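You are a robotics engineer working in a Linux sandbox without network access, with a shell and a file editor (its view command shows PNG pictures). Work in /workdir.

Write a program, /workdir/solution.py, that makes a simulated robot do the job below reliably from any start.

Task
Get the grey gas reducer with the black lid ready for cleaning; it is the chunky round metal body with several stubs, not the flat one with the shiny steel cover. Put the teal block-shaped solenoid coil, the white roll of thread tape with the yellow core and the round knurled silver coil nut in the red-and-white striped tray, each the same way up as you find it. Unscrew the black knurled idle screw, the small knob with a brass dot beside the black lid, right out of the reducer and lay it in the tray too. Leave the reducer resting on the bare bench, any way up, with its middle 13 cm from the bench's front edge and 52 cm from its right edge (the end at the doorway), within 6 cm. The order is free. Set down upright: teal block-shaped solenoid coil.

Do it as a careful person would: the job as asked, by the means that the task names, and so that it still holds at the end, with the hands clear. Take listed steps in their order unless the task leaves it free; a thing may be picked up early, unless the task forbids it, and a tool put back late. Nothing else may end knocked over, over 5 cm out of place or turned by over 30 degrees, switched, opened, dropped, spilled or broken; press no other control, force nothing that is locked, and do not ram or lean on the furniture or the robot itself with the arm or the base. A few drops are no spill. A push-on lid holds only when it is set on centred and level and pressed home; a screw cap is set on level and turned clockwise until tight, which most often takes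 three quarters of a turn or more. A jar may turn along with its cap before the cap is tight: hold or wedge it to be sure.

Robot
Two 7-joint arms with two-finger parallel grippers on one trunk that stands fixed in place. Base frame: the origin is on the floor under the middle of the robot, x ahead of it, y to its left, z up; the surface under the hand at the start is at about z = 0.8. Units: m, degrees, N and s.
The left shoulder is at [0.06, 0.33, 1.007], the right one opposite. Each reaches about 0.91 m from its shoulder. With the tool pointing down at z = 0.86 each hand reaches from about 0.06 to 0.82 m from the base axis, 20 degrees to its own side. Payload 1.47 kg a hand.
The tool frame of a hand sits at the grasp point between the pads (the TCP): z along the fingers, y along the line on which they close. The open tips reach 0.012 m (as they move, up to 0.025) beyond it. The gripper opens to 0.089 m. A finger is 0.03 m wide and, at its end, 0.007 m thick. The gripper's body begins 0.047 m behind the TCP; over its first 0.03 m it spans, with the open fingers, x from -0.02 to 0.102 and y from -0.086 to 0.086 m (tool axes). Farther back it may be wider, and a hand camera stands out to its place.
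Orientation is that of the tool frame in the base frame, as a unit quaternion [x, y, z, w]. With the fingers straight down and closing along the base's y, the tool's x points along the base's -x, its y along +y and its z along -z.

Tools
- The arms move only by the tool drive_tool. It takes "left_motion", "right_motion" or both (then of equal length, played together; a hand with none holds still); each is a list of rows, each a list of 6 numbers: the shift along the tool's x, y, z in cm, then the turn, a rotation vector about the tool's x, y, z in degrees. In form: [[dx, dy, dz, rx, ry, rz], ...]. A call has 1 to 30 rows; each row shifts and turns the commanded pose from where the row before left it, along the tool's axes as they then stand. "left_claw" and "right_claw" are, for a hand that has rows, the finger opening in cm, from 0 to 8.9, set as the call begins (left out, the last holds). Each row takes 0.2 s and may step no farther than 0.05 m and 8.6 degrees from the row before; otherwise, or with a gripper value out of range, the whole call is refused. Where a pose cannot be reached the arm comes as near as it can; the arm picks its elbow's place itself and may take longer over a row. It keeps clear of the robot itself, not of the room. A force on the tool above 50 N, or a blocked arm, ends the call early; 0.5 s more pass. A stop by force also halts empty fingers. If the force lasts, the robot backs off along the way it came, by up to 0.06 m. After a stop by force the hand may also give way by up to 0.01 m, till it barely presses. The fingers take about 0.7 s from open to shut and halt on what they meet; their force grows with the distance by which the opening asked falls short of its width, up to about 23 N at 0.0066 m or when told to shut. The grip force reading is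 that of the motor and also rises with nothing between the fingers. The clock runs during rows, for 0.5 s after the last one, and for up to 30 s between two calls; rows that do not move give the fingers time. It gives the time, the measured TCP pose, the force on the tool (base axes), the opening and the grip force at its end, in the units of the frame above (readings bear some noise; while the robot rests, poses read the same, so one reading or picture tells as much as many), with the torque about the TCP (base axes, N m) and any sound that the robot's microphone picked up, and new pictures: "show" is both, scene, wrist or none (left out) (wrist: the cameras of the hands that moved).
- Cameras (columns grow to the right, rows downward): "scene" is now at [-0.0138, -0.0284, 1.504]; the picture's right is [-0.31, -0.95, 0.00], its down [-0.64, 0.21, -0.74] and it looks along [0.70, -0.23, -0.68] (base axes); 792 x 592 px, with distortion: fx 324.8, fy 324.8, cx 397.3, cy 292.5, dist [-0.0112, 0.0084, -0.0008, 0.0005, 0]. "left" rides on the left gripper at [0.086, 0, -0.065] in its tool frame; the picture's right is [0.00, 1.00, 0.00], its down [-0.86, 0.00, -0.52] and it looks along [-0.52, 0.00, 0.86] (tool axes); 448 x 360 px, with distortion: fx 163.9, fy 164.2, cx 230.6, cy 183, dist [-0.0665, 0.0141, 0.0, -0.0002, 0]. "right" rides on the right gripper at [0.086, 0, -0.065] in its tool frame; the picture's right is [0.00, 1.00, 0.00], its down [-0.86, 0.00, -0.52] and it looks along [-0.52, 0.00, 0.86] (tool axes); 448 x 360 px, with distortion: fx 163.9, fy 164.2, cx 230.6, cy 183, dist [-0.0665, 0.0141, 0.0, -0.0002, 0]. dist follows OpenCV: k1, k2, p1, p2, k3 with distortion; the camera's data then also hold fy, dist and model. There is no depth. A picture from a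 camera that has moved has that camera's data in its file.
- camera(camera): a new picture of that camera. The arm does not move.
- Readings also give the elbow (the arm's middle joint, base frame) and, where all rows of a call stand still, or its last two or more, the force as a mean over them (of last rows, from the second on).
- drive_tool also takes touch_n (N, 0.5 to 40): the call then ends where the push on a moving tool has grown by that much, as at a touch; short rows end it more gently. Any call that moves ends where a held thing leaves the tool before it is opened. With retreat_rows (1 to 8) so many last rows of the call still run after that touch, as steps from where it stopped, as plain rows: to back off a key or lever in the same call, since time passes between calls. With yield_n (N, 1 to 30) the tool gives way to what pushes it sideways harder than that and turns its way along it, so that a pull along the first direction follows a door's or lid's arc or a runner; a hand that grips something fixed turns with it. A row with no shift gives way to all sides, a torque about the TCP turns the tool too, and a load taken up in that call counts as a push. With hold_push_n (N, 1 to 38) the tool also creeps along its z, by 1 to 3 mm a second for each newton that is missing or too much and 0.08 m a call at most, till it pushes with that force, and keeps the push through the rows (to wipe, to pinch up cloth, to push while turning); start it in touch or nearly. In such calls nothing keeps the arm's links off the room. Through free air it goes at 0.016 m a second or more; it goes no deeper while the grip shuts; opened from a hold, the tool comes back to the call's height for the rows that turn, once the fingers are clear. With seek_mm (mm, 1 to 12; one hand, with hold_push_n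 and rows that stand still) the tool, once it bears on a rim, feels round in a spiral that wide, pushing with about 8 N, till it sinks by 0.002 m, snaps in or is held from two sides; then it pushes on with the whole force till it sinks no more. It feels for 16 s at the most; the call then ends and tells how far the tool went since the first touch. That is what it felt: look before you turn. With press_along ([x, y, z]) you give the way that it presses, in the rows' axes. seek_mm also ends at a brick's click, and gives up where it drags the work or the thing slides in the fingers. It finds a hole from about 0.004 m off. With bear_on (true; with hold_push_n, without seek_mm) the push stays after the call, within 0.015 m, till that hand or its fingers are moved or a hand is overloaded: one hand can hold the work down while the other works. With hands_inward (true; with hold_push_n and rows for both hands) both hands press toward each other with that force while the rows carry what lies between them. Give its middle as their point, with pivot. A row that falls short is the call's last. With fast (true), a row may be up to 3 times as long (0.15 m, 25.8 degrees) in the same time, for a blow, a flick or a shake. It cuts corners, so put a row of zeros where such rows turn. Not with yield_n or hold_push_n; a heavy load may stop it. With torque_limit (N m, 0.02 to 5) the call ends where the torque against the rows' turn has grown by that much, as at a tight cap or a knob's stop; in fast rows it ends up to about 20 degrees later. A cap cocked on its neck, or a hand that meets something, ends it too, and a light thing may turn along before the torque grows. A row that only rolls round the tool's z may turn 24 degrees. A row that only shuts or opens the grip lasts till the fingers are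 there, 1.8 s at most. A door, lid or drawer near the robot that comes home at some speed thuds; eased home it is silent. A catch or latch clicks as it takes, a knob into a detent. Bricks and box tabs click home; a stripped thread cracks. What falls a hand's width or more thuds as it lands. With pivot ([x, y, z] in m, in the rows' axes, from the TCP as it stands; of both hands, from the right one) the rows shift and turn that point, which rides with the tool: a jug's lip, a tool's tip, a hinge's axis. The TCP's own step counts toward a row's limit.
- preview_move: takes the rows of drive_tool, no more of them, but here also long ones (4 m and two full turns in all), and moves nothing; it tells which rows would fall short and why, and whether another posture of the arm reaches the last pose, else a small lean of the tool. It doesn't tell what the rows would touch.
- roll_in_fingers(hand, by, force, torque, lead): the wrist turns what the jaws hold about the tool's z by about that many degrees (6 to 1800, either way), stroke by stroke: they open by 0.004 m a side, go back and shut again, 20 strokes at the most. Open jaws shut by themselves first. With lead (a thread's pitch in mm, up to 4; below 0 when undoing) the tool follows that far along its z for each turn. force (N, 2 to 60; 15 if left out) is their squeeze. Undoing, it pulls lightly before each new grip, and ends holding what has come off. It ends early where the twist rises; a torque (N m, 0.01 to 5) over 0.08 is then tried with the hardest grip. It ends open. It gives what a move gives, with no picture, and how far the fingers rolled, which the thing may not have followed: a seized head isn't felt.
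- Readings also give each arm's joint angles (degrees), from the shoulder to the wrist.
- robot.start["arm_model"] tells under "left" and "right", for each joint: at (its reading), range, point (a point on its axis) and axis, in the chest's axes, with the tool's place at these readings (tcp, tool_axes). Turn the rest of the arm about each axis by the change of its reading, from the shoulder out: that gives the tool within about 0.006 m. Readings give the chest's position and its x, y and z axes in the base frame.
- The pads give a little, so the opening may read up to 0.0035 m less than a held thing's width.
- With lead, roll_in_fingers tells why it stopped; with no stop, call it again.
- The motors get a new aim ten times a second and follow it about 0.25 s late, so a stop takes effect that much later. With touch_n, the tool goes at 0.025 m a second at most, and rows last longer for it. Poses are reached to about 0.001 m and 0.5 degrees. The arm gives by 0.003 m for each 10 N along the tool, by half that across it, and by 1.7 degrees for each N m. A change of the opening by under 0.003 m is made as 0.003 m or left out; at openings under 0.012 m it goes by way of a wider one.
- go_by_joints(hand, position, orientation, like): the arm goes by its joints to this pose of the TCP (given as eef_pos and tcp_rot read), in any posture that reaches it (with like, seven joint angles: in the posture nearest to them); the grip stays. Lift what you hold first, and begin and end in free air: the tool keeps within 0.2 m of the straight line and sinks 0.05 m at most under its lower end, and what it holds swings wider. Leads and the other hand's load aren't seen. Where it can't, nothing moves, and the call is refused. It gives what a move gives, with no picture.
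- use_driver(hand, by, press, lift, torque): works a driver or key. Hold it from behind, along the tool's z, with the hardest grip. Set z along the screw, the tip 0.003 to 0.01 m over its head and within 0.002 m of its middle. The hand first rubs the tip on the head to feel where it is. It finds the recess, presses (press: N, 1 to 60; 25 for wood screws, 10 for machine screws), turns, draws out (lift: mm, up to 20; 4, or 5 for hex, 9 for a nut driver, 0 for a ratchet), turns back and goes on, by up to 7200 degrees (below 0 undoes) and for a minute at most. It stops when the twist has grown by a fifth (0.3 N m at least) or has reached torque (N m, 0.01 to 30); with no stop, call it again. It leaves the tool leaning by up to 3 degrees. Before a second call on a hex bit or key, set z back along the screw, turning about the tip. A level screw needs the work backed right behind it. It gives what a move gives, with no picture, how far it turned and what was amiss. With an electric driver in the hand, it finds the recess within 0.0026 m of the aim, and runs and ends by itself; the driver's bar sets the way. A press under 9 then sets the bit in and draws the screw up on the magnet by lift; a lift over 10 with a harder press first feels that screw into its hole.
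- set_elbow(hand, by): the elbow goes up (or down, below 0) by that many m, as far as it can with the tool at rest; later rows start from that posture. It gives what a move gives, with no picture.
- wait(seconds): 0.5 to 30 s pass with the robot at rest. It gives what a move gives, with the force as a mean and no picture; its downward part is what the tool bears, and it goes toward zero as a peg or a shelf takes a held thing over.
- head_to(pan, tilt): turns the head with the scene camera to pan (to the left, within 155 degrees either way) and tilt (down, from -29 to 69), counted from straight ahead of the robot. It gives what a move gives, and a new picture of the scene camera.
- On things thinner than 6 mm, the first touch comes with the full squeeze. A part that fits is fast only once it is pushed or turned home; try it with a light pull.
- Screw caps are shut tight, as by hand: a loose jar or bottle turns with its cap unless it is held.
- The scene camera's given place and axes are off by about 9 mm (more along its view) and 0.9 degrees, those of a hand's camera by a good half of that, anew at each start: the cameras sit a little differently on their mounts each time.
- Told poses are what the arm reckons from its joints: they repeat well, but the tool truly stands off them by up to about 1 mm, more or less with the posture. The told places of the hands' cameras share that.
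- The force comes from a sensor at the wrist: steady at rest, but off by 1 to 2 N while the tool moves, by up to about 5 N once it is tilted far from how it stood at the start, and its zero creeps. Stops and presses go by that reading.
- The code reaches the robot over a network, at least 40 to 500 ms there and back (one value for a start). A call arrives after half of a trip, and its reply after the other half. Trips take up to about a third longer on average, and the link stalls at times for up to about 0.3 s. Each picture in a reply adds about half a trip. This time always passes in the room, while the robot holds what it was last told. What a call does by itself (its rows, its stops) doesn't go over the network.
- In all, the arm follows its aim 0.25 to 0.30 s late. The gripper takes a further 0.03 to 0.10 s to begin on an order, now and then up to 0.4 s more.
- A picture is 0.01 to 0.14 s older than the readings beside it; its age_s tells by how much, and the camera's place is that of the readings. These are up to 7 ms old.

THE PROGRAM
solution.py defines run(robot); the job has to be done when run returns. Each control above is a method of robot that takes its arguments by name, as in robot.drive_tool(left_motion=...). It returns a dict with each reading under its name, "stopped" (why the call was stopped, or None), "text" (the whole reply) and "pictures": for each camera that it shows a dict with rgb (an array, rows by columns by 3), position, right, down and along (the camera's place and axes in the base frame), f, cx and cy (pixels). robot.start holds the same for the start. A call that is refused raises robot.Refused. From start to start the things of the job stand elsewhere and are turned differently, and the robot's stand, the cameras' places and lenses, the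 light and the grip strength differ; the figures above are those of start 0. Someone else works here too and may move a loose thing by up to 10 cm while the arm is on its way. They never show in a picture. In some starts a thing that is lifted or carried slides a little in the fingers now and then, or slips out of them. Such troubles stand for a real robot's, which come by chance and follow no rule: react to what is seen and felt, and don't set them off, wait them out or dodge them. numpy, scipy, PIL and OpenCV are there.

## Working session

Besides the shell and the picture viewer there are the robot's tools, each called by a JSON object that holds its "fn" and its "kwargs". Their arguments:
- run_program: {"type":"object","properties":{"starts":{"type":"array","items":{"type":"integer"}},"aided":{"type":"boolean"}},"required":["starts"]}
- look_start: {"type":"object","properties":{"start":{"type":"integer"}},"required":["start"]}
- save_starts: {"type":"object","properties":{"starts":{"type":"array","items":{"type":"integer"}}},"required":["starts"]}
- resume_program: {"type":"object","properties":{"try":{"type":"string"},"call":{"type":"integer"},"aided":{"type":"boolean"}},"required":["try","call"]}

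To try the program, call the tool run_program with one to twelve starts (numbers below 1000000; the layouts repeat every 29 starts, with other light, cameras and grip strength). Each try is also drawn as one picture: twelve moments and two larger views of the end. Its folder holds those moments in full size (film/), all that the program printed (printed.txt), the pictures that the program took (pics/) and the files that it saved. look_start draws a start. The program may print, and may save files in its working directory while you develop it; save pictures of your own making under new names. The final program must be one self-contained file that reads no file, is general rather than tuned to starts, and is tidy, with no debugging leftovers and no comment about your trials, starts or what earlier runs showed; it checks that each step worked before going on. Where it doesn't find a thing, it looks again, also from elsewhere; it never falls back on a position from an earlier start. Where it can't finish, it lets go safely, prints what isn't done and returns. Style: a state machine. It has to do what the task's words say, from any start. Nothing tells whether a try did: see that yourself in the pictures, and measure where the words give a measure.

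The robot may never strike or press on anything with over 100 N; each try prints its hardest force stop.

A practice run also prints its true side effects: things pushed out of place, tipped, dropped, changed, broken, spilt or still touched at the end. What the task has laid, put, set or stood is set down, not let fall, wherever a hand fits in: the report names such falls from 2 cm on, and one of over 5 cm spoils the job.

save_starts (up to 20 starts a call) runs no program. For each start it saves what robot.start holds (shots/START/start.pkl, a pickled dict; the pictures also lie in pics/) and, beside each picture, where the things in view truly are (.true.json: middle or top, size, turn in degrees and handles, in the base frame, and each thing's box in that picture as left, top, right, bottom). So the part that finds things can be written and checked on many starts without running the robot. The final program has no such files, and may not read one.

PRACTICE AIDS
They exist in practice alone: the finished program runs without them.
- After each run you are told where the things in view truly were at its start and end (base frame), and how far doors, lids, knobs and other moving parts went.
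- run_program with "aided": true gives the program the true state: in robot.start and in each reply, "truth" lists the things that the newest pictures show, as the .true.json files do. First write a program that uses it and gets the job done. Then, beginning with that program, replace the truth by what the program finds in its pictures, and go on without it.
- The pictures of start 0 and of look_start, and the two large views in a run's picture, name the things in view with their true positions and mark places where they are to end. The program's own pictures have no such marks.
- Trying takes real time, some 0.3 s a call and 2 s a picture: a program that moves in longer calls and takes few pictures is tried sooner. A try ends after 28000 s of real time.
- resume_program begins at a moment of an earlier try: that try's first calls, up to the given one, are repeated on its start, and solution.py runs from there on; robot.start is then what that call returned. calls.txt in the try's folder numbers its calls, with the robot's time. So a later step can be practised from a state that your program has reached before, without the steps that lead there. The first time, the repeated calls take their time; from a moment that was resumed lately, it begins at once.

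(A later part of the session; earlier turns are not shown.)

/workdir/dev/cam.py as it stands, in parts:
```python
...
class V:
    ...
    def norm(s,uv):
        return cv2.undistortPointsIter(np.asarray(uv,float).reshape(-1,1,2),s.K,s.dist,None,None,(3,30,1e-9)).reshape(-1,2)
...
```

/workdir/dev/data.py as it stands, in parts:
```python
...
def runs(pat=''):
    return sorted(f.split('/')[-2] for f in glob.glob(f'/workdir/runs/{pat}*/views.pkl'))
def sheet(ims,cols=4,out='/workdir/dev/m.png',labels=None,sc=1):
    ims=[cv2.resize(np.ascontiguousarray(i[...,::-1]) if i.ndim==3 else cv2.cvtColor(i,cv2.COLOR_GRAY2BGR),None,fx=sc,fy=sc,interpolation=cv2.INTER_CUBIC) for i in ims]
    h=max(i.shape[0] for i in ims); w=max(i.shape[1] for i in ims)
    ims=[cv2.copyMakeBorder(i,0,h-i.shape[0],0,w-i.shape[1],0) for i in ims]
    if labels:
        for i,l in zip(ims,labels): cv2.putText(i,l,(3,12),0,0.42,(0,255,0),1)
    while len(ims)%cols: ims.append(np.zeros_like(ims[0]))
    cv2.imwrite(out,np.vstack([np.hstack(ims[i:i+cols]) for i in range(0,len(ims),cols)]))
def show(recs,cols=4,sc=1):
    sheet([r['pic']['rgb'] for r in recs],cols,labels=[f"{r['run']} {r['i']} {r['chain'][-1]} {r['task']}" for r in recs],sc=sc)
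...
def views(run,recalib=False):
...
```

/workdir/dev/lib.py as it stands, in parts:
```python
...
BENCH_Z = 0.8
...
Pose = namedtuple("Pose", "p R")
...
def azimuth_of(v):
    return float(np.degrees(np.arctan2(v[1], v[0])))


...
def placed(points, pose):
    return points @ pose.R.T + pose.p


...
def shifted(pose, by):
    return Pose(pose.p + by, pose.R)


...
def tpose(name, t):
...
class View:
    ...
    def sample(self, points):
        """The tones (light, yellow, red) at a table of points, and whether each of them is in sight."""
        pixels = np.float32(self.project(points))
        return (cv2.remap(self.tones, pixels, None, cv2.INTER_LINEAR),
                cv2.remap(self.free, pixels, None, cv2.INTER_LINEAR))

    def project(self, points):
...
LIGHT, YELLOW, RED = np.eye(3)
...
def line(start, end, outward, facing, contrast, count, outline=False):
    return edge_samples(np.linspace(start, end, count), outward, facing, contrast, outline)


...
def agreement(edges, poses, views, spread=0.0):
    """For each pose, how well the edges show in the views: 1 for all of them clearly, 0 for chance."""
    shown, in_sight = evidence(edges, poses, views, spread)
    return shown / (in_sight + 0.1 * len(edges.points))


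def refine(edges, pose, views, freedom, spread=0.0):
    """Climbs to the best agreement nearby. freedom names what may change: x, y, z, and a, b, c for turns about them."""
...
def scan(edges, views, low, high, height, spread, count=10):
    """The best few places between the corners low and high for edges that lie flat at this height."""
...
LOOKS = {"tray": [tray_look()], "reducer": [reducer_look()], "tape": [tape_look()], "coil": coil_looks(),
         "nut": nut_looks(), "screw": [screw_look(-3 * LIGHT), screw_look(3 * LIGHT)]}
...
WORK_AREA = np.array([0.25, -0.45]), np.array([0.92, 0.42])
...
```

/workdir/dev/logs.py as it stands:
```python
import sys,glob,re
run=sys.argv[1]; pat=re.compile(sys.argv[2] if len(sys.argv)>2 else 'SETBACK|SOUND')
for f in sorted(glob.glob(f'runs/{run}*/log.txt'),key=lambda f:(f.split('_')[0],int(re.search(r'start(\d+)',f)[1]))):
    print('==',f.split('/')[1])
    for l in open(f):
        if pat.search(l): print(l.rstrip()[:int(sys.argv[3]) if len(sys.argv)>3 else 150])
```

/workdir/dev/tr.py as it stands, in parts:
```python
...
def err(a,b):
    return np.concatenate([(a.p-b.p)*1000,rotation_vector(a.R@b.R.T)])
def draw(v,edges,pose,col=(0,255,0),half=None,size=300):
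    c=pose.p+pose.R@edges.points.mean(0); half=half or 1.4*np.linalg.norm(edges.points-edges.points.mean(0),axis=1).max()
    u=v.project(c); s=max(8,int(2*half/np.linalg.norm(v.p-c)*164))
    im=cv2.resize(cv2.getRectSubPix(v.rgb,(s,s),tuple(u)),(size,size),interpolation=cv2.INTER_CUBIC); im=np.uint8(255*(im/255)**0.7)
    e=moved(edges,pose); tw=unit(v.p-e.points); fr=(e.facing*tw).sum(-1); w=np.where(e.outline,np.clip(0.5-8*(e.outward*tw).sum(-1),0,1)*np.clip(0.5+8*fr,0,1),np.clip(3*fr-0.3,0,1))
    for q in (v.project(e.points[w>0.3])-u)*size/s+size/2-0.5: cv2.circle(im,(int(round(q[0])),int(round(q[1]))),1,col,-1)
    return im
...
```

```bash
cd /workdir && python3 dev/logs.py 022 'SETBACK|SOUND|POSTPONE|BAD|missed|~' 170 | head -120; grep -n -A200 'GRIP_REDUCER' runs/022_start18/log.txt | cut -c1-190 | head -120
```

```text
== 022_start8
  57.2    ~ tape [0.57, 0.055, 0.813] -15.0 0 -> [0.413, -0.119, 0.839] -3.0 0
  60.4    ~ tape [0.413, -0.119, 0.84] -3.0 0 -> [0.412, -0.119, 0.812] -3.0 0
  85.4    ~ coil [0.595, -0.053, 0.825] -126.0 0 -> [0.411, -0.171, 0.851] -180.0 0
  88.6    ~ coil [0.411, -0.171, 0.851] -180.0 0 -> [0.413, -0.17, 0.824] -180.0 0
  99.1    ~ nut [0.655, -0.11, 0.811] -90.0 0 -> [0.681, -0.081, 0.812] -84.0 0
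  99.1    ~ nut [0.681, -0.081, 0.812] -84.0 0 -> [0.689, -0.072, 0.811] -83.0 0
  99.1    missed nut 1 views rival 0.09/5 at [ 0.656 -0.113  0.813] truth [0.689, -0.072, 0.811]
 135.0 SETBACK the fingers met something on their way down to the nut
 166.5 SETBACK the fingers met something on their way down to the nut
 204.6    ~ nut [0.69, -0.073, 0.812] -83.0 1 -> [0.472, -0.065, 0.84] -161.0 8
 207.1    ~ nut [0.472, -0.065, 0.84] -161.0 8 -> [0.397, -0.064, 0.839] 148.0 4
 210.1    ~ nut [0.397, -0.064, 0.838] 148.0 4 -> [0.398, -0.064, 0.811] 148.0 3
 597.2    ~ screw [0.652, 0.001, 0.922] -153.0 61 -> [0.647, -0.02, 0.935] -153.0 61
 602.4    ~ screw [0.647, -0.02, 0.935] -153.0 61 -> [0.422, -0.071, 0.85] -124.0 39
 605.8    ~ screw [0.422, -0.071, 0.849] -124.0 39 -> [0.421, -0.07, 0.819] -124.0 40
 607.7    ~ screw [0.421, -0.07, 0.819] -124.0 40 -> [0.43, -0.071, 0.813] -92.0 90
 638.1    ~ reducer [0.73, 0.032, 0.857] 168.0 61 -> [0.445, 0.111, 0.872] -180.0 61
 639.6    ~ reducer [0.445, 0.111, 0.872] -180.0 61 -> [0.411, 0.12, 0.872] -178.0 61
 642.3    ~ reducer [0.411, 0.12, 0.872] -178.0 61 -> [0.411, 0.122, 0.853] -178.0 61
== 022_start10
  24.1    missed tray 8 views rival 0.40/67 at [ 0.725 -0.448  0.796] truth [0.46, -0.07, 0.81]
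  89.1    ~ tape [0.623, 0.074, 0.814] -1.0 0 -> [0.461, -0.069, 0.841] 21.0 0
  92.9    ~ tape [0.462, -0.069, 0.841] 21.0 0 -> [0.462, -0.068, 0.812] 21.0 0
 121.0    ~ coil [0.645, -0.002, 0.825] -125.0 0 -> [0.462, -0.115, 0.852] -180.0 1
 124.7    ~ coil [0.462, -0.115, 0.852] -180.0 1 -> [0.462, -0.115, 0.824] -180.0 1
 148.7    ~ nut [0.705, -0.062, 0.812] -90.0 1 -> [0.449, -0.009, 0.841] -12.0 1
 152.6    ~ nut [0.449, -0.009, 0.841] -12.0 1 -> [0.449, -0.009, 0.811] -12.0 1
 575.4    ~ screw [0.702, 0.053, 0.923] -163.0 60 -> [0.697, 0.032, 0.936] -163.0 60
 580.9    ~ screw [0.697, 0.032, 0.936] -163.0 60 -> [0.474, -0.021, 0.85] -134.0 40
 584.7    ~ screw [0.474, -0.021, 0.85] -134.0 40 -> [0.473, -0.021, 0.819] -134.0 40
 586.8    ~ tape [0.462, -0.068, 0.812] 20.0 0 -> [0.46, -0.073, 0.812] 18.0 0
 586.8    ~ screw [0.473, -0.021, 0.819] -134.0 40 -> [0.484, -0.023, 0.813] -92.0 90
 620.8    ~ reducer [0.78, 0.082, 0.858] 168.0 61 -> [0.495, 0.162, 0.873] -179.0 61
 622.4    ~ reducer [0.495, 0.162, 0.873] -179.0 61 -> [0.461, 0.171, 0.873] -178.0 61
 625.5    ~ reducer [0.461, 0.171, 0.873] -178.0 61 -> [0.462, 0.172, 0.853] -177.0 61
== 022_start15
  50.9    ~ tape [0.63, 0.094, 0.813] -180.0 0 -> [0.46, -0.117, 0.838] 166.0 0
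  53.8    ~ tape [0.459, -0.117, 0.838] 166.0 0 -> [0.46, -0.117, 0.812] 166.0 0
  62.0    ~ coil [0.645, -0.052, 0.825] -125.0 0 -> [0.671, -0.022, 0.825] -118.0 0
  62.0    ~ coil [0.671, -0.022, 0.825] -118.0 0 -> [0.687, -0.002, 0.825] -114.0 0
  62.0    missed coil 1 views rival 0.02/2 at [ 0.647 -0.057  0.825] truth [0.687, -0.002, 0.825]
 102.5    ~ coil [0.688, -0.002, 0.825] -115.0 0 -> [0.458, -0.167, 0.851] -90.0 0
 105.4    ~ coil [0.458, -0.167, 0.851] -90.0 0 -> [0.458, -0.167, 0.824] -90.0 0
 127.0    ~ nut [0.705, -0.111, 0.812] -90.0 1 -> [0.448, -0.066, 0.841] 180.0 1
 130.2    ~ nut [0.448, -0.066, 0.841] 180.0 1 -> [0.448, -0.066, 0.81] 180.0 0
 496.9    ~ screw [0.702, 0.004, 0.924] 173.0 61 -> [0.698, -0.017, 0.937] 173.0 61
 503.7    ~ screw [0.698, -0.017, 0.937] 173.0 61 -> [0.624, -0.035, 0.879] 86.0 30
 510.3    ~ screw [0.624, -0.035, 0.879] 86.0 30 -> [0.543, -0.063, 0.852] -15.0 19
 515.3    ~ screw [0.543, -0.063, 0.852] -15.0 19 -> [0.483, -0.079, 0.849] -90.0 39
 518.5    ~ screw [0.483, -0.079, 0.849] -90.0 39 -> [0.482, -0.078, 0.819] -90.0 39
 520.3    ~ screw [0.482, -0.078, 0.819] -90.0 39 -> [0.479, -0.067, 0.813] 180.0 90
 555.9    ~ reducer [0.781, 0.033, 0.857] 167.0 61 -> [0.492, 0.114, 0.875] -179.0 61
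 557.1    ~ reducer [0.492, 0.114, 0.875] -179.0 61 -> [0.458, 0.124, 0.875] -178.0 61
 560.0    ~ reducer [0.458, 0.124, 0.875] -178.0 61 -> [0.458, 0.125, 0.853] -177.0 61
== 022_start18
  57.4    ~ tape [0.529, 0.044, 0.814] -3.0 0 -> [0.364, -0.12, 0.84] 11.0 0
  60.7    ~ tape [0.364, -0.12, 0.84] 11.0 0 -> [0.364, -0.119, 0.812] 11.0 0
  85.8    ~ coil [0.545, -0.053, 0.825] -125.0 0 -> [0.363, -0.165, 0.852] 180.0 0
  89.0    ~ coil [0.363, -0.165, 0.852] 180.0 0 -> [0.364, -0.166, 0.824] -180.0 0
 111.7    ~ nut [0.605, -0.111, 0.812] -90.0 0 -> [0.349, -0.059, 0.84] 30.0 0
 115.1    ~ nut [0.349, -0.059, 0.841] 30.0 0 -> [0.349, -0.058, 0.81] 30.0 0
 489.4    ~ screw [0.601, 0.002, 0.923] 179.0 61 -> [0.598, -0.02, 0.935] 179.0 61
 494.6    ~ screw [0.598, -0.02, 0.935] 179.0 61 -> [0.374, -0.066, 0.85] -164.0 39
 497.9    ~ screw [0.374, -0.066, 0.85] -164.0 39 -> [0.374, -0.067, 0.819] -164.0 39
 499.7    ~ screw [0.374, -0.067, 0.819] -164.0 39 -> [0.384, -0.069, 0.813] -91.0 90
 528.3    ~ reducer [0.679, 0.032, 0.857] 168.0 61 -> [0.468, 0.119, 0.87] -178.0 61
 530.6    ~ reducer [0.468, 0.119, 0.87] -178.0 61 -> [0.467, 0.12, 0.857] -178.0 60
 534.5    missed reducer 1 views rival 0.30/20 at [0.455 0.124 0.852] truth [0.463, 0.118, 0.854]
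 557.0    missed reducer 3 views rival 0.28/35 at [0.305 0.145 0.863] truth [0.463, 0.118, 0.854]
 580.9    missed reducer 3 views rival 0.32/40 at [0.435 0.083 0.87 ] truth [0.463, 0.118, 0.854]
 580.9    POSTPONE reducer
 612.4    missed reducer 8 views rival 0.37/18 at [0.927 0.488 0.868] truth [0.463, 0.118, 0.854]
 612.4    POSTPONE reducer
 626.3    missed reducer 3 views rival 0.30/38 at [0.58  0.111 0.859] truth [0.463, 0.118, 0.854]
 626.3    POSTPONE reducer
 650.0    missed reducer 3 views rival 0.30/39 at [0.44  0.08  0.866] truth [0.463, 0.118, 0.854]
 650.0    POSTPONE reducer
 681.5    missed reducer 8 views rival 0.33/98 at [0.459 0.07  0.848] truth [0.463, 0.118, 0.854]
 681.5    POSTPONE reducer
 695.6    missed reducer 3 views rival 0.30/37 at [0.445 0.093 0.86 ] truth [0.463, 0.118, 0.854]
 695.6    POSTPONE reducer
 719.4    missed reducer 3 views rival 0.30/37 at [0.716 0.175 0.847] truth [0.463, 0.118, 0.854]
 719.4    POSTPONE reducer
 751.1    missed reducer 8 views rival 0.37/101 at [0.455 0.088 0.847] truth [0.463, 0.118, 0.854]
87: 501.4 GRIP_REDUCER reducer
88- 510.6    saw reducer 3 views 0.72/149 err [-0.6  0.6 -0.7] yaw 1.2 tilt 60/61 
89- 512.5    saw reducer 1 views 0.58/39 err [ 1.2  1.1 -0.7] yaw -0.6 tilt 60/61 
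90- 512.5    saw reducer 4 views 0.70/187 err [-0.1  0.8 -0.2] yaw 0.9 tilt 61/61 
91- 519.7    short 0.6 0.2 [ 0.9  0.5 -0.2] [ -33.4   74.1   73.4   97.1  -21.6   21.4 -152. ]
92- 521.8    width 0.0752 [ 0.69  0.45 -0.16]
93- 521.8 CARRY reducer
94- 521.8    carry bench foot 0.820 heading -177 slot [ 241. -104.   52.]
95- 528.3    ~ reducer [0.679, 0.032, 0.857] 168.0 61 -> [0.468, 0.119, 0.87] -178.0 61
96- 528.3    go right [0.464 0.103 0.912] err 2.8 mm 0.3 deg [ -36   65   77  127  -20    9 -150] 
97- 528.3 SET_DOWN reducer
98- 530.6    ~ reducer [0.468, 0.119, 0.87] -178.0 61 -> [0.467, 0.12, 0.857] -178.0 60
99- 530.6    down True [-0.8 -0.5  4.1] [  0.5   1.2 -10.2] 0.0749
100- 534.5    missed reducer 1 views rival 0.30/20 at [0.455 0.124 0.852] truth [0.463, 0.118, 0.854]
101- 534.5 CHOOSE reducer
102- 534.5 SEARCH reducer
103- 537.8    unwind [-72.  20. 126. 129. -17.  39. -94.]
104- 557.0    missed reducer 3 views rival 0.28/35 at [0.305 0.145 0.863] truth [0.463, 0.118, 0.854]
105- 557.0 CHOOSE reducer
106- 557.0 SEARCH reducer
107- 560.7    unwind [ -98.   19.  153.  129.   -5.   42. -100.]
108- 580.9    missed reducer 3 views rival 0.32/40 at [0.435 0.083 0.87 ] truth [0.463, 0.118, 0.854]
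109- 580.9 CHOOSE reducer
110- 580.9    POSTPONE reducer
111- 580.9 CHOOSE reducer
112- 580.9 SEARCH reducer
113- 580.9    unwind [ -64.   51.  104.  128.  -16.   48. -135.]
114- 612.4    missed reducer 8 views rival 0.37/18 at [0.927 0.488 0.868] truth [0.463, 0.118, 0.854]
115- 612.4 CHOOSE reducer
116- 612.4    POSTPONE reducer
117- 612.4 CHOOSE reducer
118- 612.4 SEARCH reducer
119- 626.3    missed reducer 3 views rival 0.30/38 at [0.58  0.111 0.859] truth [0.463, 0.118, 0.854]
120- 626.3 CHOOSE reducer
121- 626.3    POSTPONE reducer
122- 626.3 CHOOSE reducer
123- 626.3 SEARCH reducer
124- 629.7    unwind [ -98.   19.  153.  129.   -5.   42. -100.]
125- 650.0    missed reducer 3 views rival 0.30/39 at [0.44  0.08  0.866] truth [0.463, 0.118, 0.854]
126- 650.0 CHOOSE reducer
127- 650.0    POSTPONE reducer
128- 650.0 CHOOSE reducer
129- 650.0 SEARCH reducer
130- 650.0    unwind [ -64.   50.  104.  128.  -15.   47. -136.]
131- 681.5    missed reducer 8 views rival 0.33/98 at [0.459 0.07  0.848] truth [0.463, 0.118, 0.854]
132- 681.5 CHOOSE reducer
133- 681.5    POSTPONE reducer
134- 681.5 CHOOSE reducer
135- 681.5 SEARCH reducer
136- 695.6    missed reducer 3 views rival 0.30/37 at [0.445 0.093 0.86 ] truth [0.463, 0.118, 0.854]
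137- 695.6 CHOOSE reducer
138- 695.6    POSTPONE reducer
139- 695.6 CHOOSE reducer
140- 695.6 SEARCH reducer
141- 699.0    unwind [ -98.   19.  153.  129.   -5.   42. -100.]
142- 719.4    missed reducer 3 views rival 0.30/37 at [0.716 0.175 0.847] truth [0.463, 0.118, 0.854]
143- 719.4 CHOOSE reducer
144- 719.4    POSTPONE reducer
145- 719.4 CHOOSE reducer
146- 719.4 SEARCH reducer
147- 719.4    unwind [ -64.   50.  104.  127.  -14.   48. -136.]
148- 751.1    missed reducer 8 views rival 0.37/101 at [0.455 0.088 0.847] truth [0.463, 0.118, 0.854]
149- 751.1 CHOOSE reducer
150- 751.1 INSPECT reducer
151- 768.7    saw tray 4 views 0.60/242 err [ 2.2  0.1 -0.4] yaw 0.2 tilt 0/0 
152- 768.7    saw tape 4 views 0.71/170 err [0.  0.4 0.3] yaw 0.0 tilt 1/0 
153- 768.7    saw coil 4 views 0.60/203 err [-0.7  0.6  0.3] yaw -0.9 tilt 0/0 
154- 768.7    saw nut 4 views 0.70/128 err [-0.2  0.2 -0.1] yaw 0.0 tilt 0/0 
155- 768.7    saw screw 4 views 0.61/120 err [-2.2 -0.5  0.7] yaw 0.0 tilt 0/90 
156- 768.7 CHOOSE reducer
157- 768.7 FINISH reducer
158- 775.7    go right [ 0.429 -0.588  1.097] err 2.2 mm 0.2 deg [-18  -6 -16 102  -2  84   2] 
```

View /workdir/runs/022_start18/film.png

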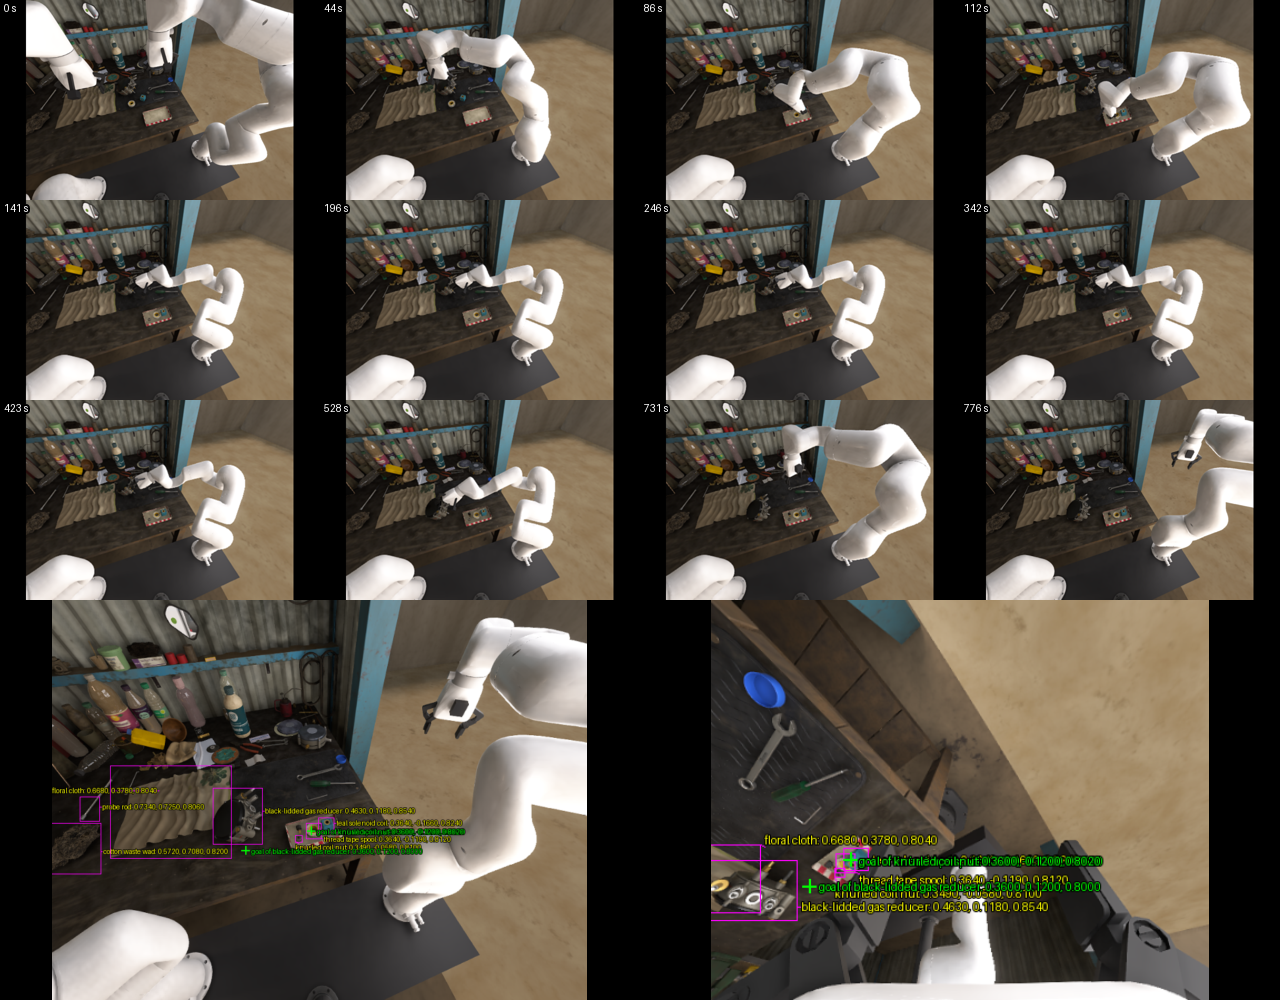

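```bash
cd /workdir && grep -h corner runs/0{16,17,18,22}*/log.txt | cut -c1-170; head -12 runs/022_start18/log.txt | cut -c1-170; cat dev/data.py dev/tr.py; ls runs
```

```text
  19.1    corner [([0.281, -0.346, 0.8], 0.0, 0.57), ([0.332, -0.346, 0.8], 0.0, 0.46)]
  19.1    corner [([0.281, -0.346, 0.8], 0.0, 0.57), ([0.332, -0.346, 0.8], 0.0, 0.46)]
  23.5    corner [([0.329, -0.349, 0.8], 0.0, 0.43), ([0.379, -0.349, 0.8], 0.0, 0.37)]
  23.6    corner [([0.278, -0.399, 0.8], 0.0, 0.69), ([0.329, -0.401, 0.8], 1.6, 0.52)]
  19.7    corner [([0.331, -0.399, 0.8], 0.0, 0.56), ([0.433, -0.399, 0.8], 0.0, 0.4)]
  19.3    corner [([0.284, -0.346, 0.8], 0.0, 0.54), ([0.332, -0.346, 0.8], 0.0, 0.46)]
  23.5    corner [([0.329, -0.349, 0.8], 0.0, 0.44), ([0.379, -0.349, 0.8], 0.0, 0.37)]
  23.5    corner [([0.278, -0.399, 0.8], 0.0, 0.69), ([0.329, -0.401, 0.8], 1.6, 0.51)]
  19.6    corner [([0.329, -0.4, 0.8], 0.0, 0.56), ([0.382, -0.399, 0.8], 0.0, 0.45)]
  66.3    corner [([0.331, -0.349, 0.8], 0.0, 0.61), ([0.379, -0.349, 0.8], 0.0, 0.47)]
  19.3    corner [([0.329, -0.397, 0.8], 0.0, 0.67), ([0.379, -0.394, 0.8], 0.0, 0.52)]
  20.4    corner [([0.337, -0.399, 0.8], 0.0, 0.37), ([0.281, -0.399, 0.8], 0.0, 0.36)]
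  20.4    corner [([0.281, -0.4, 0.8], 0.0, 0.69), ([0.331, -0.399, 0.8], 0.0, 0.55)]
   0.0 SURVEY 
  20.4    calib 445 856 [-4.35  4.49  8.62  0.36  0.01 -0.13]
  20.4    saw tray 8 views 0.68/445 err [ 3.4 -0.8  0.8] yaw -179.8 tilt 0/0 rival 0.40/265 at [0.552 0.272 0.794]
  20.4    saw reducer 8 views 0.74/387 err [-1.5  1.3  0.6] yaw 0.6 tilt 61/61 rival 0.36/93 at [0.564 0.106 0.855]
  20.4    saw tape 8 views 0.86/376 err [-0.3 -1.   1.6] yaw 0.0 tilt 8/0 rival 0.38/107 at [ 0.542 -0.059  0.827]
  20.4    saw coil 8 views 0.74/483 err [-0.1 -0.5  0.6] yaw 0.1 tilt 3/0 rival 0.19/122 at [ 0.522 -0.036  0.816]
  20.4    saw nut 8 views 0.76/331 err [-0.4  0.3 -1. ] yaw 0.0 tilt 0/0 rival 0.60/83 at [0.851 0.169 0.801]
  20.4    corner [([0.337, -0.399, 0.8], 0.0, 0.37), ([0.281, -0.399, 0.8], 0.0, 0.36)]
  20.4 CHOOSE 
  20.4 APPROACH_PART tape
  20.4    plan right [0.522 0.047 0.83 ] heading 150 lean 0 w 0.055 open 0.075 
  46.0    saw tape 1 views 0.79/51 err [-0.5  0.4  1.6] yaw 0.0 tilt 0/0 
import pickle,cv2,numpy as np,glob,re
def load(run):
    out=[]
    with open(f'/workdir/runs/{run}/views.pkl','rb') as h:
        while True:
            try: r=pickle.load(h)
            except EOFError: break
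            r['pic']['rgb']=cv2.imdecode(np.frombuffer(r['png'],np.uint8),1); r['run']=run; r['i']=len(out); out.append(r)
    return out
def runs(pat=''):
    return sorted(f.split('/')[-2] for f in glob.glob(f'/workdir/runs/{pat}*/views.pkl'))
def sheet(ims,cols=4,out='/workdir/dev/m.png',labels=None,sc=1):
    ims=[cv2.resize(np.ascontiguousarray(i[...,::-1]) if i.ndim==3 else cv2.cvtColor(i,cv2.COLOR_GRAY2BGR),None,fx=sc,fy=sc,interpolation=cv2.INTER_CUBIC) for i in ims]
    h=max(i.shape[0] for i in ims); w=max(i.shape[1] for i in ims)
    ims=[cv2.copyMakeBorder(i,0,h-i.shape[0],0,w-i.shape[1],0) for i in ims]
    if labels:
        for i,l in zip(ims,labels): cv2.putText(i,l,(3,12),0,0.42,(0,255,0),1)
    while len(ims)%cols: ims.append(np.zeros_like(ims[0]))
    cv2.imwrite(out,np.vstack([np.hstack(ims[i:i+cols]) for i in range(0,len(ims),cols)]))
def show(recs,cols=4,sc=1):
    sheet([r['pic']['rgb'] for r in recs],cols,labels=[f"{r['run']} {r['i']} {r['chain'][-1]} {r['task']}" for r in recs],sc=sc)
import os
def views(run,recalib=False):
    import lib
    recs=load(run); f=f'/workdir/runs/{run}/calib.pkl'
    for r in recs:
        h=r['cam']; rd=r['reading']
        r['pose']=lib.Pose(np.array(rd[h+'_eef_pos']),lib.Rotation.from_quat(rd[h+'_tcp_rot']).as_matrix())
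        r['v']=lib.View(r['pic'],[lib.placed(p,r['pose']) for p in lib.hand_outline(rd[h+'_opening'])])
    if os.path.exists(f) and not recalib: err=pickle.load(open(f,'rb'))
    else:
        err={}
        for h in ('right','left'):
            vs=[r['v'] for r in recs if r['cam']==h][:8]
            if len(vs)>=6: err[h]=lib.mounting_error(vs)
        pickle.dump(err,open(f,'wb'))
    for r in recs: r['v'].correct(err.get(r['cam'],np.zeros(6)))
    return recs
import sys; sys.path.insert(0,'/workdir/dev')
from data import *; import lib; from lib import *
import time
def err(a,b):
    return np.concatenate([(a.p-b.p)*1000,rotation_vector(a.R@b.R.T)])
def draw(v,edges,pose,col=(0,255,0),half=None,size=300):
    c=pose.p+pose.R@edges.points.mean(0); half=half or 1.4*np.linalg.norm(edges.points-edges.points.mean(0),axis=1).max()
    u=v.project(c); s=max(8,int(2*half/np.linalg.norm(v.p-c)*164))
    im=cv2.resize(cv2.getRectSubPix(v.rgb,(s,s),tuple(u)),(size,size),interpolation=cv2.INTER_CUBIC); im=np.uint8(255*(im/255)**0.7)
    e=moved(edges,pose); tw=unit(v.p-e.points); fr=(e.facing*tw).sum(-1); w=np.where(e.outline,np.clip(0.5-8*(e.outward*tw).sum(-1),0,1)*np.clip(0.5+8*fr,0,1),np.clip(3*fr-0.3,0,1))
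    for q in (v.project(e.points[w>0.3])-u)*size/s+size/2-0.5: cv2.circle(im,(int(round(q[0])),int(round(q[1]))),1,col,-1)
    return im
def moved(edges, pose):
    return edges._replace(points=placed(edges.points, pose), outward=edges.outward @ pose.R.T,
                          facing=edges.facing @ pose.R.T)


003_start9
004_start9
005_start9
006_start9
007_start9
008_start9
009_start9
010_start9
011_start9
012_start0
012_start1
012_start6
013_start0
013_start1
013_start6
014_start0
014_start1
014_start2
014_start3
014_start4
014_start5
014_start6
014_start7
015_start10
015_start11
015_start12
015_start13
015_start14
015_start15
015_start16
015_start17
016_start0
017_start0
017_start1
017_start2
017_start3
018_start0
018_start1
018_start2
018_start3
019_start0
020_start2
021_start3
022_start10
022_start15
022_start18
022_start8
```

```bash
cd /workdir/dev && cat > t27.py <<'E'
from tr import *
recs=views('022_start18')[:8]
def ortho(vs,lo,hi,cell=0.002):
    xs,ys=np.arange(hi[0],lo[0],-cell),np.arange(hi[1],lo[1],-cell)
    g=np.stack([*np.meshgrid(xs,ys,indexing='ij'),np.full((len(xs),len(ys)),0.8)],-1)
    out=[]
    for v in vs:
        px=np.float32(v.project(g)); im=cv2.remap(v.rgb,px,None,cv2.INTER_LINEAR); fr=cv2.remap(v.free,px,None,cv2.INTER_LINEAR)
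        out.append(np.uint8(255*(im/255*fr[...,None])**0.55))
    return out
if __name__=='__main__':
    sheet(ortho([r['v'] for r in recs],(0.05,-0.55),(0.6,0.4),0.0025),3)
E
python3 t27.py
```

```text
   calib 445 856 [-4.35  4.49  8.62  0.36  0.01 -0.13]
```

View /workdir/dev/m.png

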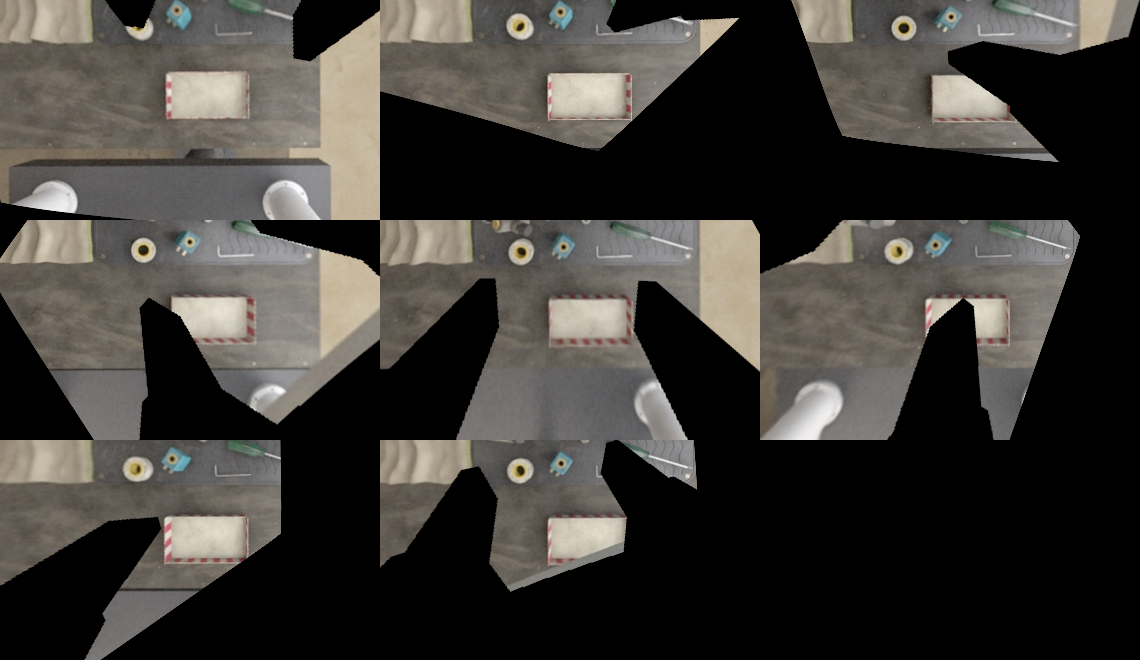

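```bash
cd /workdir/dev && cat > t28.py <<'E'
from tr import *
lib.log=lambda *a:None
RIGHT=line(0*X,300*X,-Y,Z,-LIGHT,40)
def find_corner(views, low, high):
    fits = [refine(RIGHT, Pose(point, np.eye(3)), views, "yc", 0.005) for point in scan(RIGHT, views, low, high, BENCH_Z, 0.008)]
    edge, score = max(fits, key=lambda fit: fit[1])
    depths = np.arange(low[0], high[0], 0.002) - edge.p[0]
    grid = placed(np.stack(np.meshgrid(depths, np.arange(0.01, 0.6, 0.004), [0.0], indexing="ij"), -1)[:, :, 0], edge)
    shown = in_sight = 0
    for view in views:
        (inside, a), (outside, b) = view.sample(grid + 0.005 * edge.R[:, 0]), view.sample(grid - 0.005 * edge.R[:, 0])
        change = ndimage.uniform_filter1d((inside - outside) * (a * b)[..., None], 15, axis=1)
        shown = shown + np.tanh(np.linalg.norm(change * W, axis=-1)).sum(1)
        in_sight = in_sight + (a * b).sum(1)
    s = shown / (in_sight + grid.shape[1])
    i = int(np.argmax(s)); far = abs(depths - depths[i]) > 0.015; k=np.argmax(s*far)
    return shifted(edge, depths[i] * edge.R[:, 0]), score, s[i], s[k], depths[k]-depths[i]
import sys
W=np.array(eval(sys.argv[1]))
for run in runs('0'):
    if run<'012' or run[:3] in('019','020','021'): continue
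    recs=views(run); vs=[r for r in recs if r['cam']=='right'][:8]
    if len(vs)<8 or 'tray' not in vs[-1]['truth']: continue
    t=np.array(vs[-1]['truth']['tray']['centre'])
    c,sc,s,r,d=find_corner([r['v'] for r in vs],np.array([0.15,-0.8]),t[:2])
    print(run,((c.p-t+[0.13,0.28,0])[:2]*1000).round(),round(azimuth_of(c.R[:,0]),1),'%.2f | %.2f rival %.2f at %.3f'%(sc,s,r,d))
E
python3 t28.py '[2,8,8]'
```

```text
013_start0 [0. 4.] 0.0 0.60 | 0.72 rival 0.48 at 0.068
013_start1 [2. 1.] 0.0 0.49 | 0.64 rival 0.46 at 0.066
013_start6 [ 0. -0.] 0.0 0.63 | 0.67 rival 0.42 at 0.074
014_start0 [0. 4.] 0.0 0.60 | 0.71 rival 0.48 at 0.068
014_start1 [2. 1.] 0.0 0.49 | 0.65 rival 0.46 at 0.066
014_start2 [0. 1.] 0.0 0.74 | 0.75 rival 0.50 at 0.066
014_start3 [2. 1.] 0.0 0.62 | 0.70 rival 0.47 at 0.066
014_start4 [ 0. -2.] 0.0 0.65 | 0.74 rival 0.50 at 0.068
014_start5 [2. 0.] 0.0 0.77 | 0.64 rival 0.44 at 0.066
014_start6 [0. 0.] 0.0 0.64 | 0.68 rival 0.42 at 0.074
014_start7 [ 2. -2.] 0.0 0.76 | 0.76 rival 0.50 at 0.066
015_start10 [2. 1.] 0.0 0.67 | 0.68 rival 0.47 at 0.066
015_start11 [2. 1.] 0.0 0.73 | 0.70 rival 0.47 at 0.066
015_start12 [0. 3.] 0.0 0.66 | 0.66 rival 0.44 at 0.066
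015_start13 [2. 3.] 0.0 0.64 | 0.68 rival 0.44 at 0.066
015_start14 [ 0. -2.] 0.0 0.68 | 0.75 rival 0.47 at 0.066
015_start15 [0. 3.] 0.0 0.74 | 0.68 rival 0.47 at 0.068
015_start16 [2. 1.] 0.0 0.73 | 0.74 rival 0.46 at 0.066
015_start17 [0. 1.] 0.0 0.78 | 0.74 rival 0.49 at 0.066
016_start0 [0. 4.] 0.0 0.60 | 0.71 rival 0.48 at 0.068
017_start0 [0. 4.] 0.0 0.60 | 0.70 rival 0.47 at 0.068
017_start1 [2. 1.] 0.0 0.49 | 0.65 rival 0.45 at 0.066
017_start2 [0. 1.] 0.0 0.74 | 0.75 rival 0.51 at 0.066
017_start3 [2. 1.] 0.0 0.63 | 0.70 rival 0.47 at 0.066
018_start0 [0. 4.] 0.0 0.60 | 0.70 rival 0.47 at 0.068
018_start1 [2. 1.] 0.0 0.49 | 0.65 rival 0.47 at 0.066
018_start2 [0. 1.] 0.0 0.74 | 0.75 rival 0.50 at 0.066
018_start3 [0. 0.] 0.0 0.63 | 0.70 rival 0.48 at 0.068
022_start10 [2. 1.] 0.0 0.67 | 0.68 rival 0.46 at 0.066
022_start15 [2. 3.] 0.0 0.74 | 0.68 rival 0.46 at 0.066
022_start18 [2. 1.] 0.0 0.51 | 0.65 rival 0.47 at 0.070
022_start8 [0. 1.] 0.0 0.79 | 0.65 rival 0.45 at 0.066
```

```bash
cd /workdir/dev && python3 - <<'E'
from tr import *
recs=views('022_start18')
r=[x for x in recs if x['time']>532][:7]
E=LOOKS['reducer'][0].edges
ims=[]
for x in r:
    T=tpose('reducer',x['truth']['reducer']); ims.append(draw(x['v'],E,T,size=330))
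    print(x['time'],x['chain'][1:3],x['v'].p.round(2),agreement(E,[T],[x['v']]).round(2), refine(E,T,[x['v']],'xyc',0.002)[1])
T=tpose('reducer',r[1]['truth']['reducer']); print(r[1]['truth']['reducer'])
p,s=refine(E,T,[x['v'] for x in r[1:4]],'xyzabc',0.002); p,s=refine(E,p,[x['v'] for x in r[1:4]],'xyzabc'); print(s,err(p,T))
sheet(ims,4,out='/workdir/dev/m2.png')
E
```

```text
534.5 ['look', 'set_down'] [ 0.39 -0.04  0.97] [-0.04] 0.4663459836399144
537.8 ['look', 'look_from'] [0.28 0.07 1.07] [0.17] 0.5310195546224354
554.5 ['look', 'look_from'] [ 0.47 -0.02  1.12] [-0.06] 0.6027778378925671
557.0 ['look', 'look_from'] [ 0.37 -0.04  1.04] [-0.16] 0.6959826476676065
560.7 ['look', 'look_from'] [0.26 0.07 1.11] [0.15] 0.4876826204959079
577.7 ['look', 'look_from'] [ 0.47 -0.03  1.15] [0.03] 0.5849278859747182
580.9 ['look', 'look_from'] [ 0.36 -0.06  1.07] [-0.15] 0.6375458755293313
{'name': 'black-lidded gas reducer', 'centre': [0.463, 0.118, 0.854], 'size': [0.171, 0.127, 0.188], 'yaw': -177.0, 'tilt': 60, 'foot_top_z': [0.745, 0.964]}
0.7190882253732015 [-0.58408987  0.37234873 -0.46623524 -0.26565713 -4.76891317  0.77826894]
```

View /workdir/dev/m2.png

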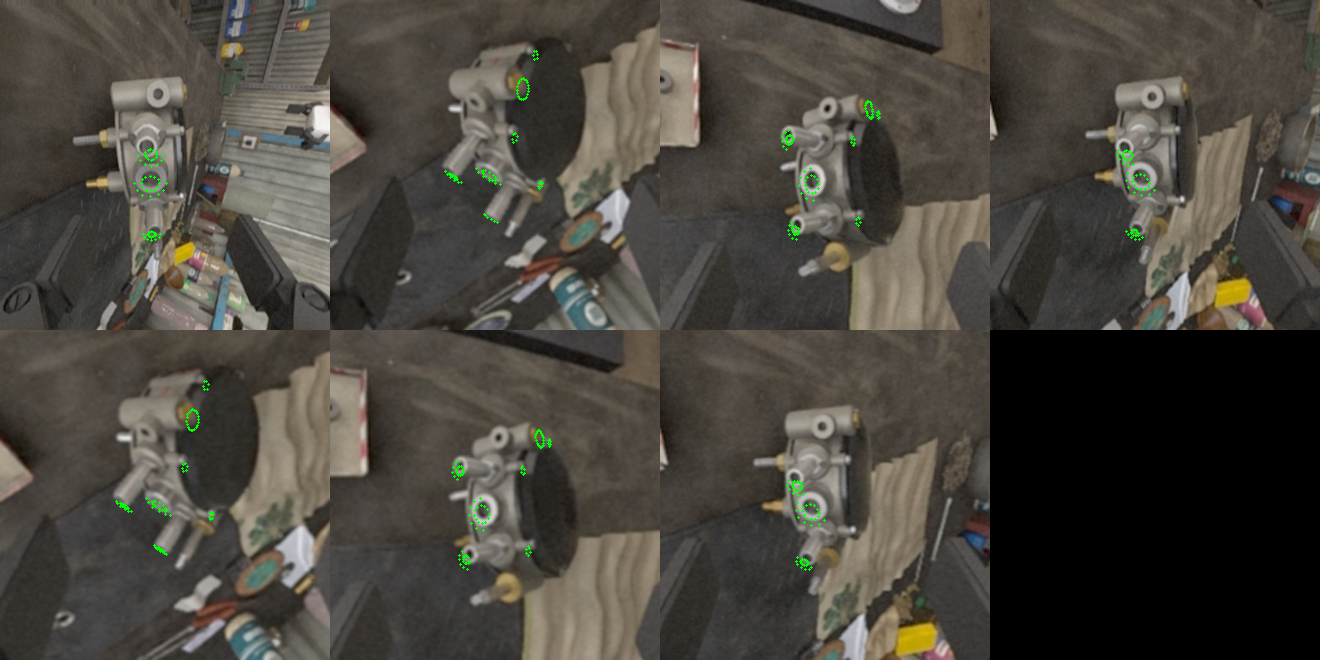

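```bash
cd /workdir && head -14 runs/022_start10/log.txt | cut -c1-170; sed -n '/^  99.1/,/^ 210/p' runs/022_start8/log.txt | cut -c1-170; cd dev; python3 - <<'E'
from tr import *
recs=views('022_start10')[:8]; vs=[r['v'] for r in recs]
L=LOOKS['tray'][0]; T=tpose('tray',recs[-1]['truth']['tray'])
print(refine(L.edges,T,vs,'xyzc',0.003)[1], refine(L.edges,T,vs,'xyzc')[1])
print(np.round(scan(L.blob,vs,*WORK_AREA,0.813,L.spread),3))
recs=views('022_start8'); show([r for r in recs if 120<r['time']<200][:8])
E
```

```text
   0.0 SURVEY 
  24.1    calib 746 1260 [ 0.18  6.18  0.28 -0.06 -0.12  0.1 ]
  24.1    missed tray 8 views rival 0.40/67 at [ 0.725 -0.448  0.796] truth [0.46, -0.07, 0.81]
  24.1    saw reducer 8 views 0.71/289 err [-0.1  0.8 -0.5] yaw 0.9 tilt 61/61 rival 0.40/58 at [ 0.848 -0.029  0.852]
  24.1    saw tape 8 views 0.84/344 err [ 0.5 -0.3  0.1] yaw 0.0 tilt 5/0 rival 0.45/105 at [ 0.645 -0.008  0.832]
  24.1    saw coil 8 views 0.73/425 err [ 1.4 -1.1  0.2] yaw -1.2 tilt 5/0 rival 0.49/48 at [ 0.804 -0.311  0.823]
  24.1    saw nut 8 views 0.71/311 err [ 0.3 -0.8 -0.8] yaw 0.0 tilt 0/0 rival 0.65/90 at [ 0.803 -0.331  0.811]
  24.1 CHOOSE 
  24.1 SURVEY 
  66.3    saw tray 8 views 0.72/511 err [ 2.4 -0.7 -0.9] yaw -0.1 tilt 0/0 rival 0.45/249 at [0.652 0.32  0.798]
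  66.3    corner [([0.331, -0.349, 0.8], 0.0, 0.61), ([0.379, -0.349, 0.8], 0.0, 0.47)]
  66.3 CHOOSE 
  66.3 APPROACH_PART tape
  66.3    plan right [0.617 0.078 0.829] heading 146 lean 0 w 0.055 open 0.075 
  99.1    ~ nut [0.655, -0.11, 0.811] -90.0 0 -> [0.681, -0.081, 0.812] -84.0 0
  99.1    ~ nut [0.681, -0.081, 0.812] -84.0 0 -> [0.689, -0.072, 0.811] -83.0 0
  99.1    missed nut 1 views rival 0.09/5 at [ 0.656 -0.113  0.813] truth [0.689, -0.072, 0.811]
 100.7 CHOOSE nut
 100.7 SEARCH nut
 119.7    saw nut 4 views 0.74/163 err [-0.6 -1.2  0.9] yaw 0.0 tilt 0/0 rival 0.42/25 at [0.844 0.077 0.808]
 119.7 CHOOSE nut
 119.7 APPROACH_PART nut
 119.7    plan right [ 0.688 -0.084  0.833] heading -90 lean 0 w 0.021 open 0.041 
 130.7    go right [ 0.688 -0.084  0.908] err 2.2 mm 0.3 deg [ 24  46  -5  59   4  75 110] 
 130.7    saw nut 1 views 0.70/41 err [-0.8 -1.1  0.9] yaw 0.0 tilt 0/0 
 130.7 PICK_PART nut
 132.2    go right [ 0.688 -0.084  0.858] err 2.1 mm 0.2 deg [ 25  48  -5  65   4  67 109] 
 132.2    saw nut 1 views 0.68/41 err [-1.2 -0.8  0.9] yaw 0.0 tilt 0/0 
 135.0    early 10.3 [ 0.3 -0.5  0.2]
 135.0 SETBACK the fingers met something on their way down to the nut
 135.0 RECOVER nut
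 135.0    recover [ 0.6878 -0.084   0.8432] 0.0413 [ 0.3 -0.5  0.2] stopped in row 5 (right hand): the force on the tool changed by as much as was asked; the commanded po
 138.7 CHOOSE nut
 138.7 SEARCH nut
 151.3    saw nut 4 views 0.76/169 err [-0.5 -0.6  1. ] yaw 0.0 tilt 0/0 rival 0.48/87 at [ 0.642 -0.171  0.812]
 151.3 CHOOSE nut
 151.3 APPROACH_PART nut
 151.3    plan right [ 0.688 -0.073  0.833] heading -75 lean 0 w 0.021 open 0.041 
 162.4    saw nut 1 views 0.71/42 err [-1.1 -0.7  1. ] yaw 0.0 tilt 0/0 
 162.4 PICK_PART nut
 163.9    saw nut 1 views 0.71/42 err [-1.  -0.9  1. ] yaw 0.0 tilt 0/0 
 166.5    early 13.8 [-0.1  0.2  1.1]
 166.5 SETBACK the fingers met something on their way down to the nut
 166.5 RECOVER nut
 166.5    recover [ 0.6882 -0.0731  0.8468] 0.0413 [-0.1  0.2  1.1] stopped in row 4 (right hand): the force on the tool changed by as much as was asked; the commanded po
 170.0 CHOOSE nut
 170.0 SEARCH nut
 183.1    saw nut 4 views 0.77/169 err [-0.8 -1.   1.4] yaw 0.0 tilt 0/0 rival 0.47/87 at [ 0.642 -0.171  0.813]
 183.1 CHOOSE nut
 183.1 APPROACH_PART nut
 183.1    plan right [ 0.687 -0.073  0.838] heading 15 lean 30 w 0.021 open 0.041 
 190.1    saw nut 1 views 0.73/43 err [-1.2 -0.9  1.4] yaw 0.0 tilt 0/0 
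 190.1 PICK_PART nut
 191.8    saw nut 1 views 0.72/43 err [-0.8 -1.4  1.4] yaw 0.0 tilt 0/0 
 197.2    width 0.0217 [-0.24  0.61  0.99]
 197.2 CARRY nut
 197.2    carry  foot 0.833 heading -90 slot [58. 14.  8.]
 204.6    ~ nut [0.69, -0.073, 0.812] -83.0 1 -> [0.472, -0.065, 0.84] -161.0 8
 207.1    ~ nut [0.472, -0.065, 0.84] -161.0 8 -> [0.397, -0.064, 0.839] 148.0 4
 207.1    shows [0.6]
 207.1 SET_DOWN nut
 210.1    ~ nut [0.397, -0.064, 0.838] 148.0 4 -> [0.398, -0.064, 0.811] 148.0 3
0.7368917836126537 0.7237936559348639
[[ 0.46  -0.03   0.813]
 [ 0.642  0.278  0.813]
 [ 0.264 -0.352  0.813]
 [ 0.782  0.11   0.813]
 [ 0.768  0.278  0.813]
 [ 0.642  0.04   0.813]
 [ 0.74  -0.394  0.813]
 [ 0.838 -0.394  0.813]
 [ 0.88   0.39   0.813]
 [ 0.894  0.096  0.813]]
```

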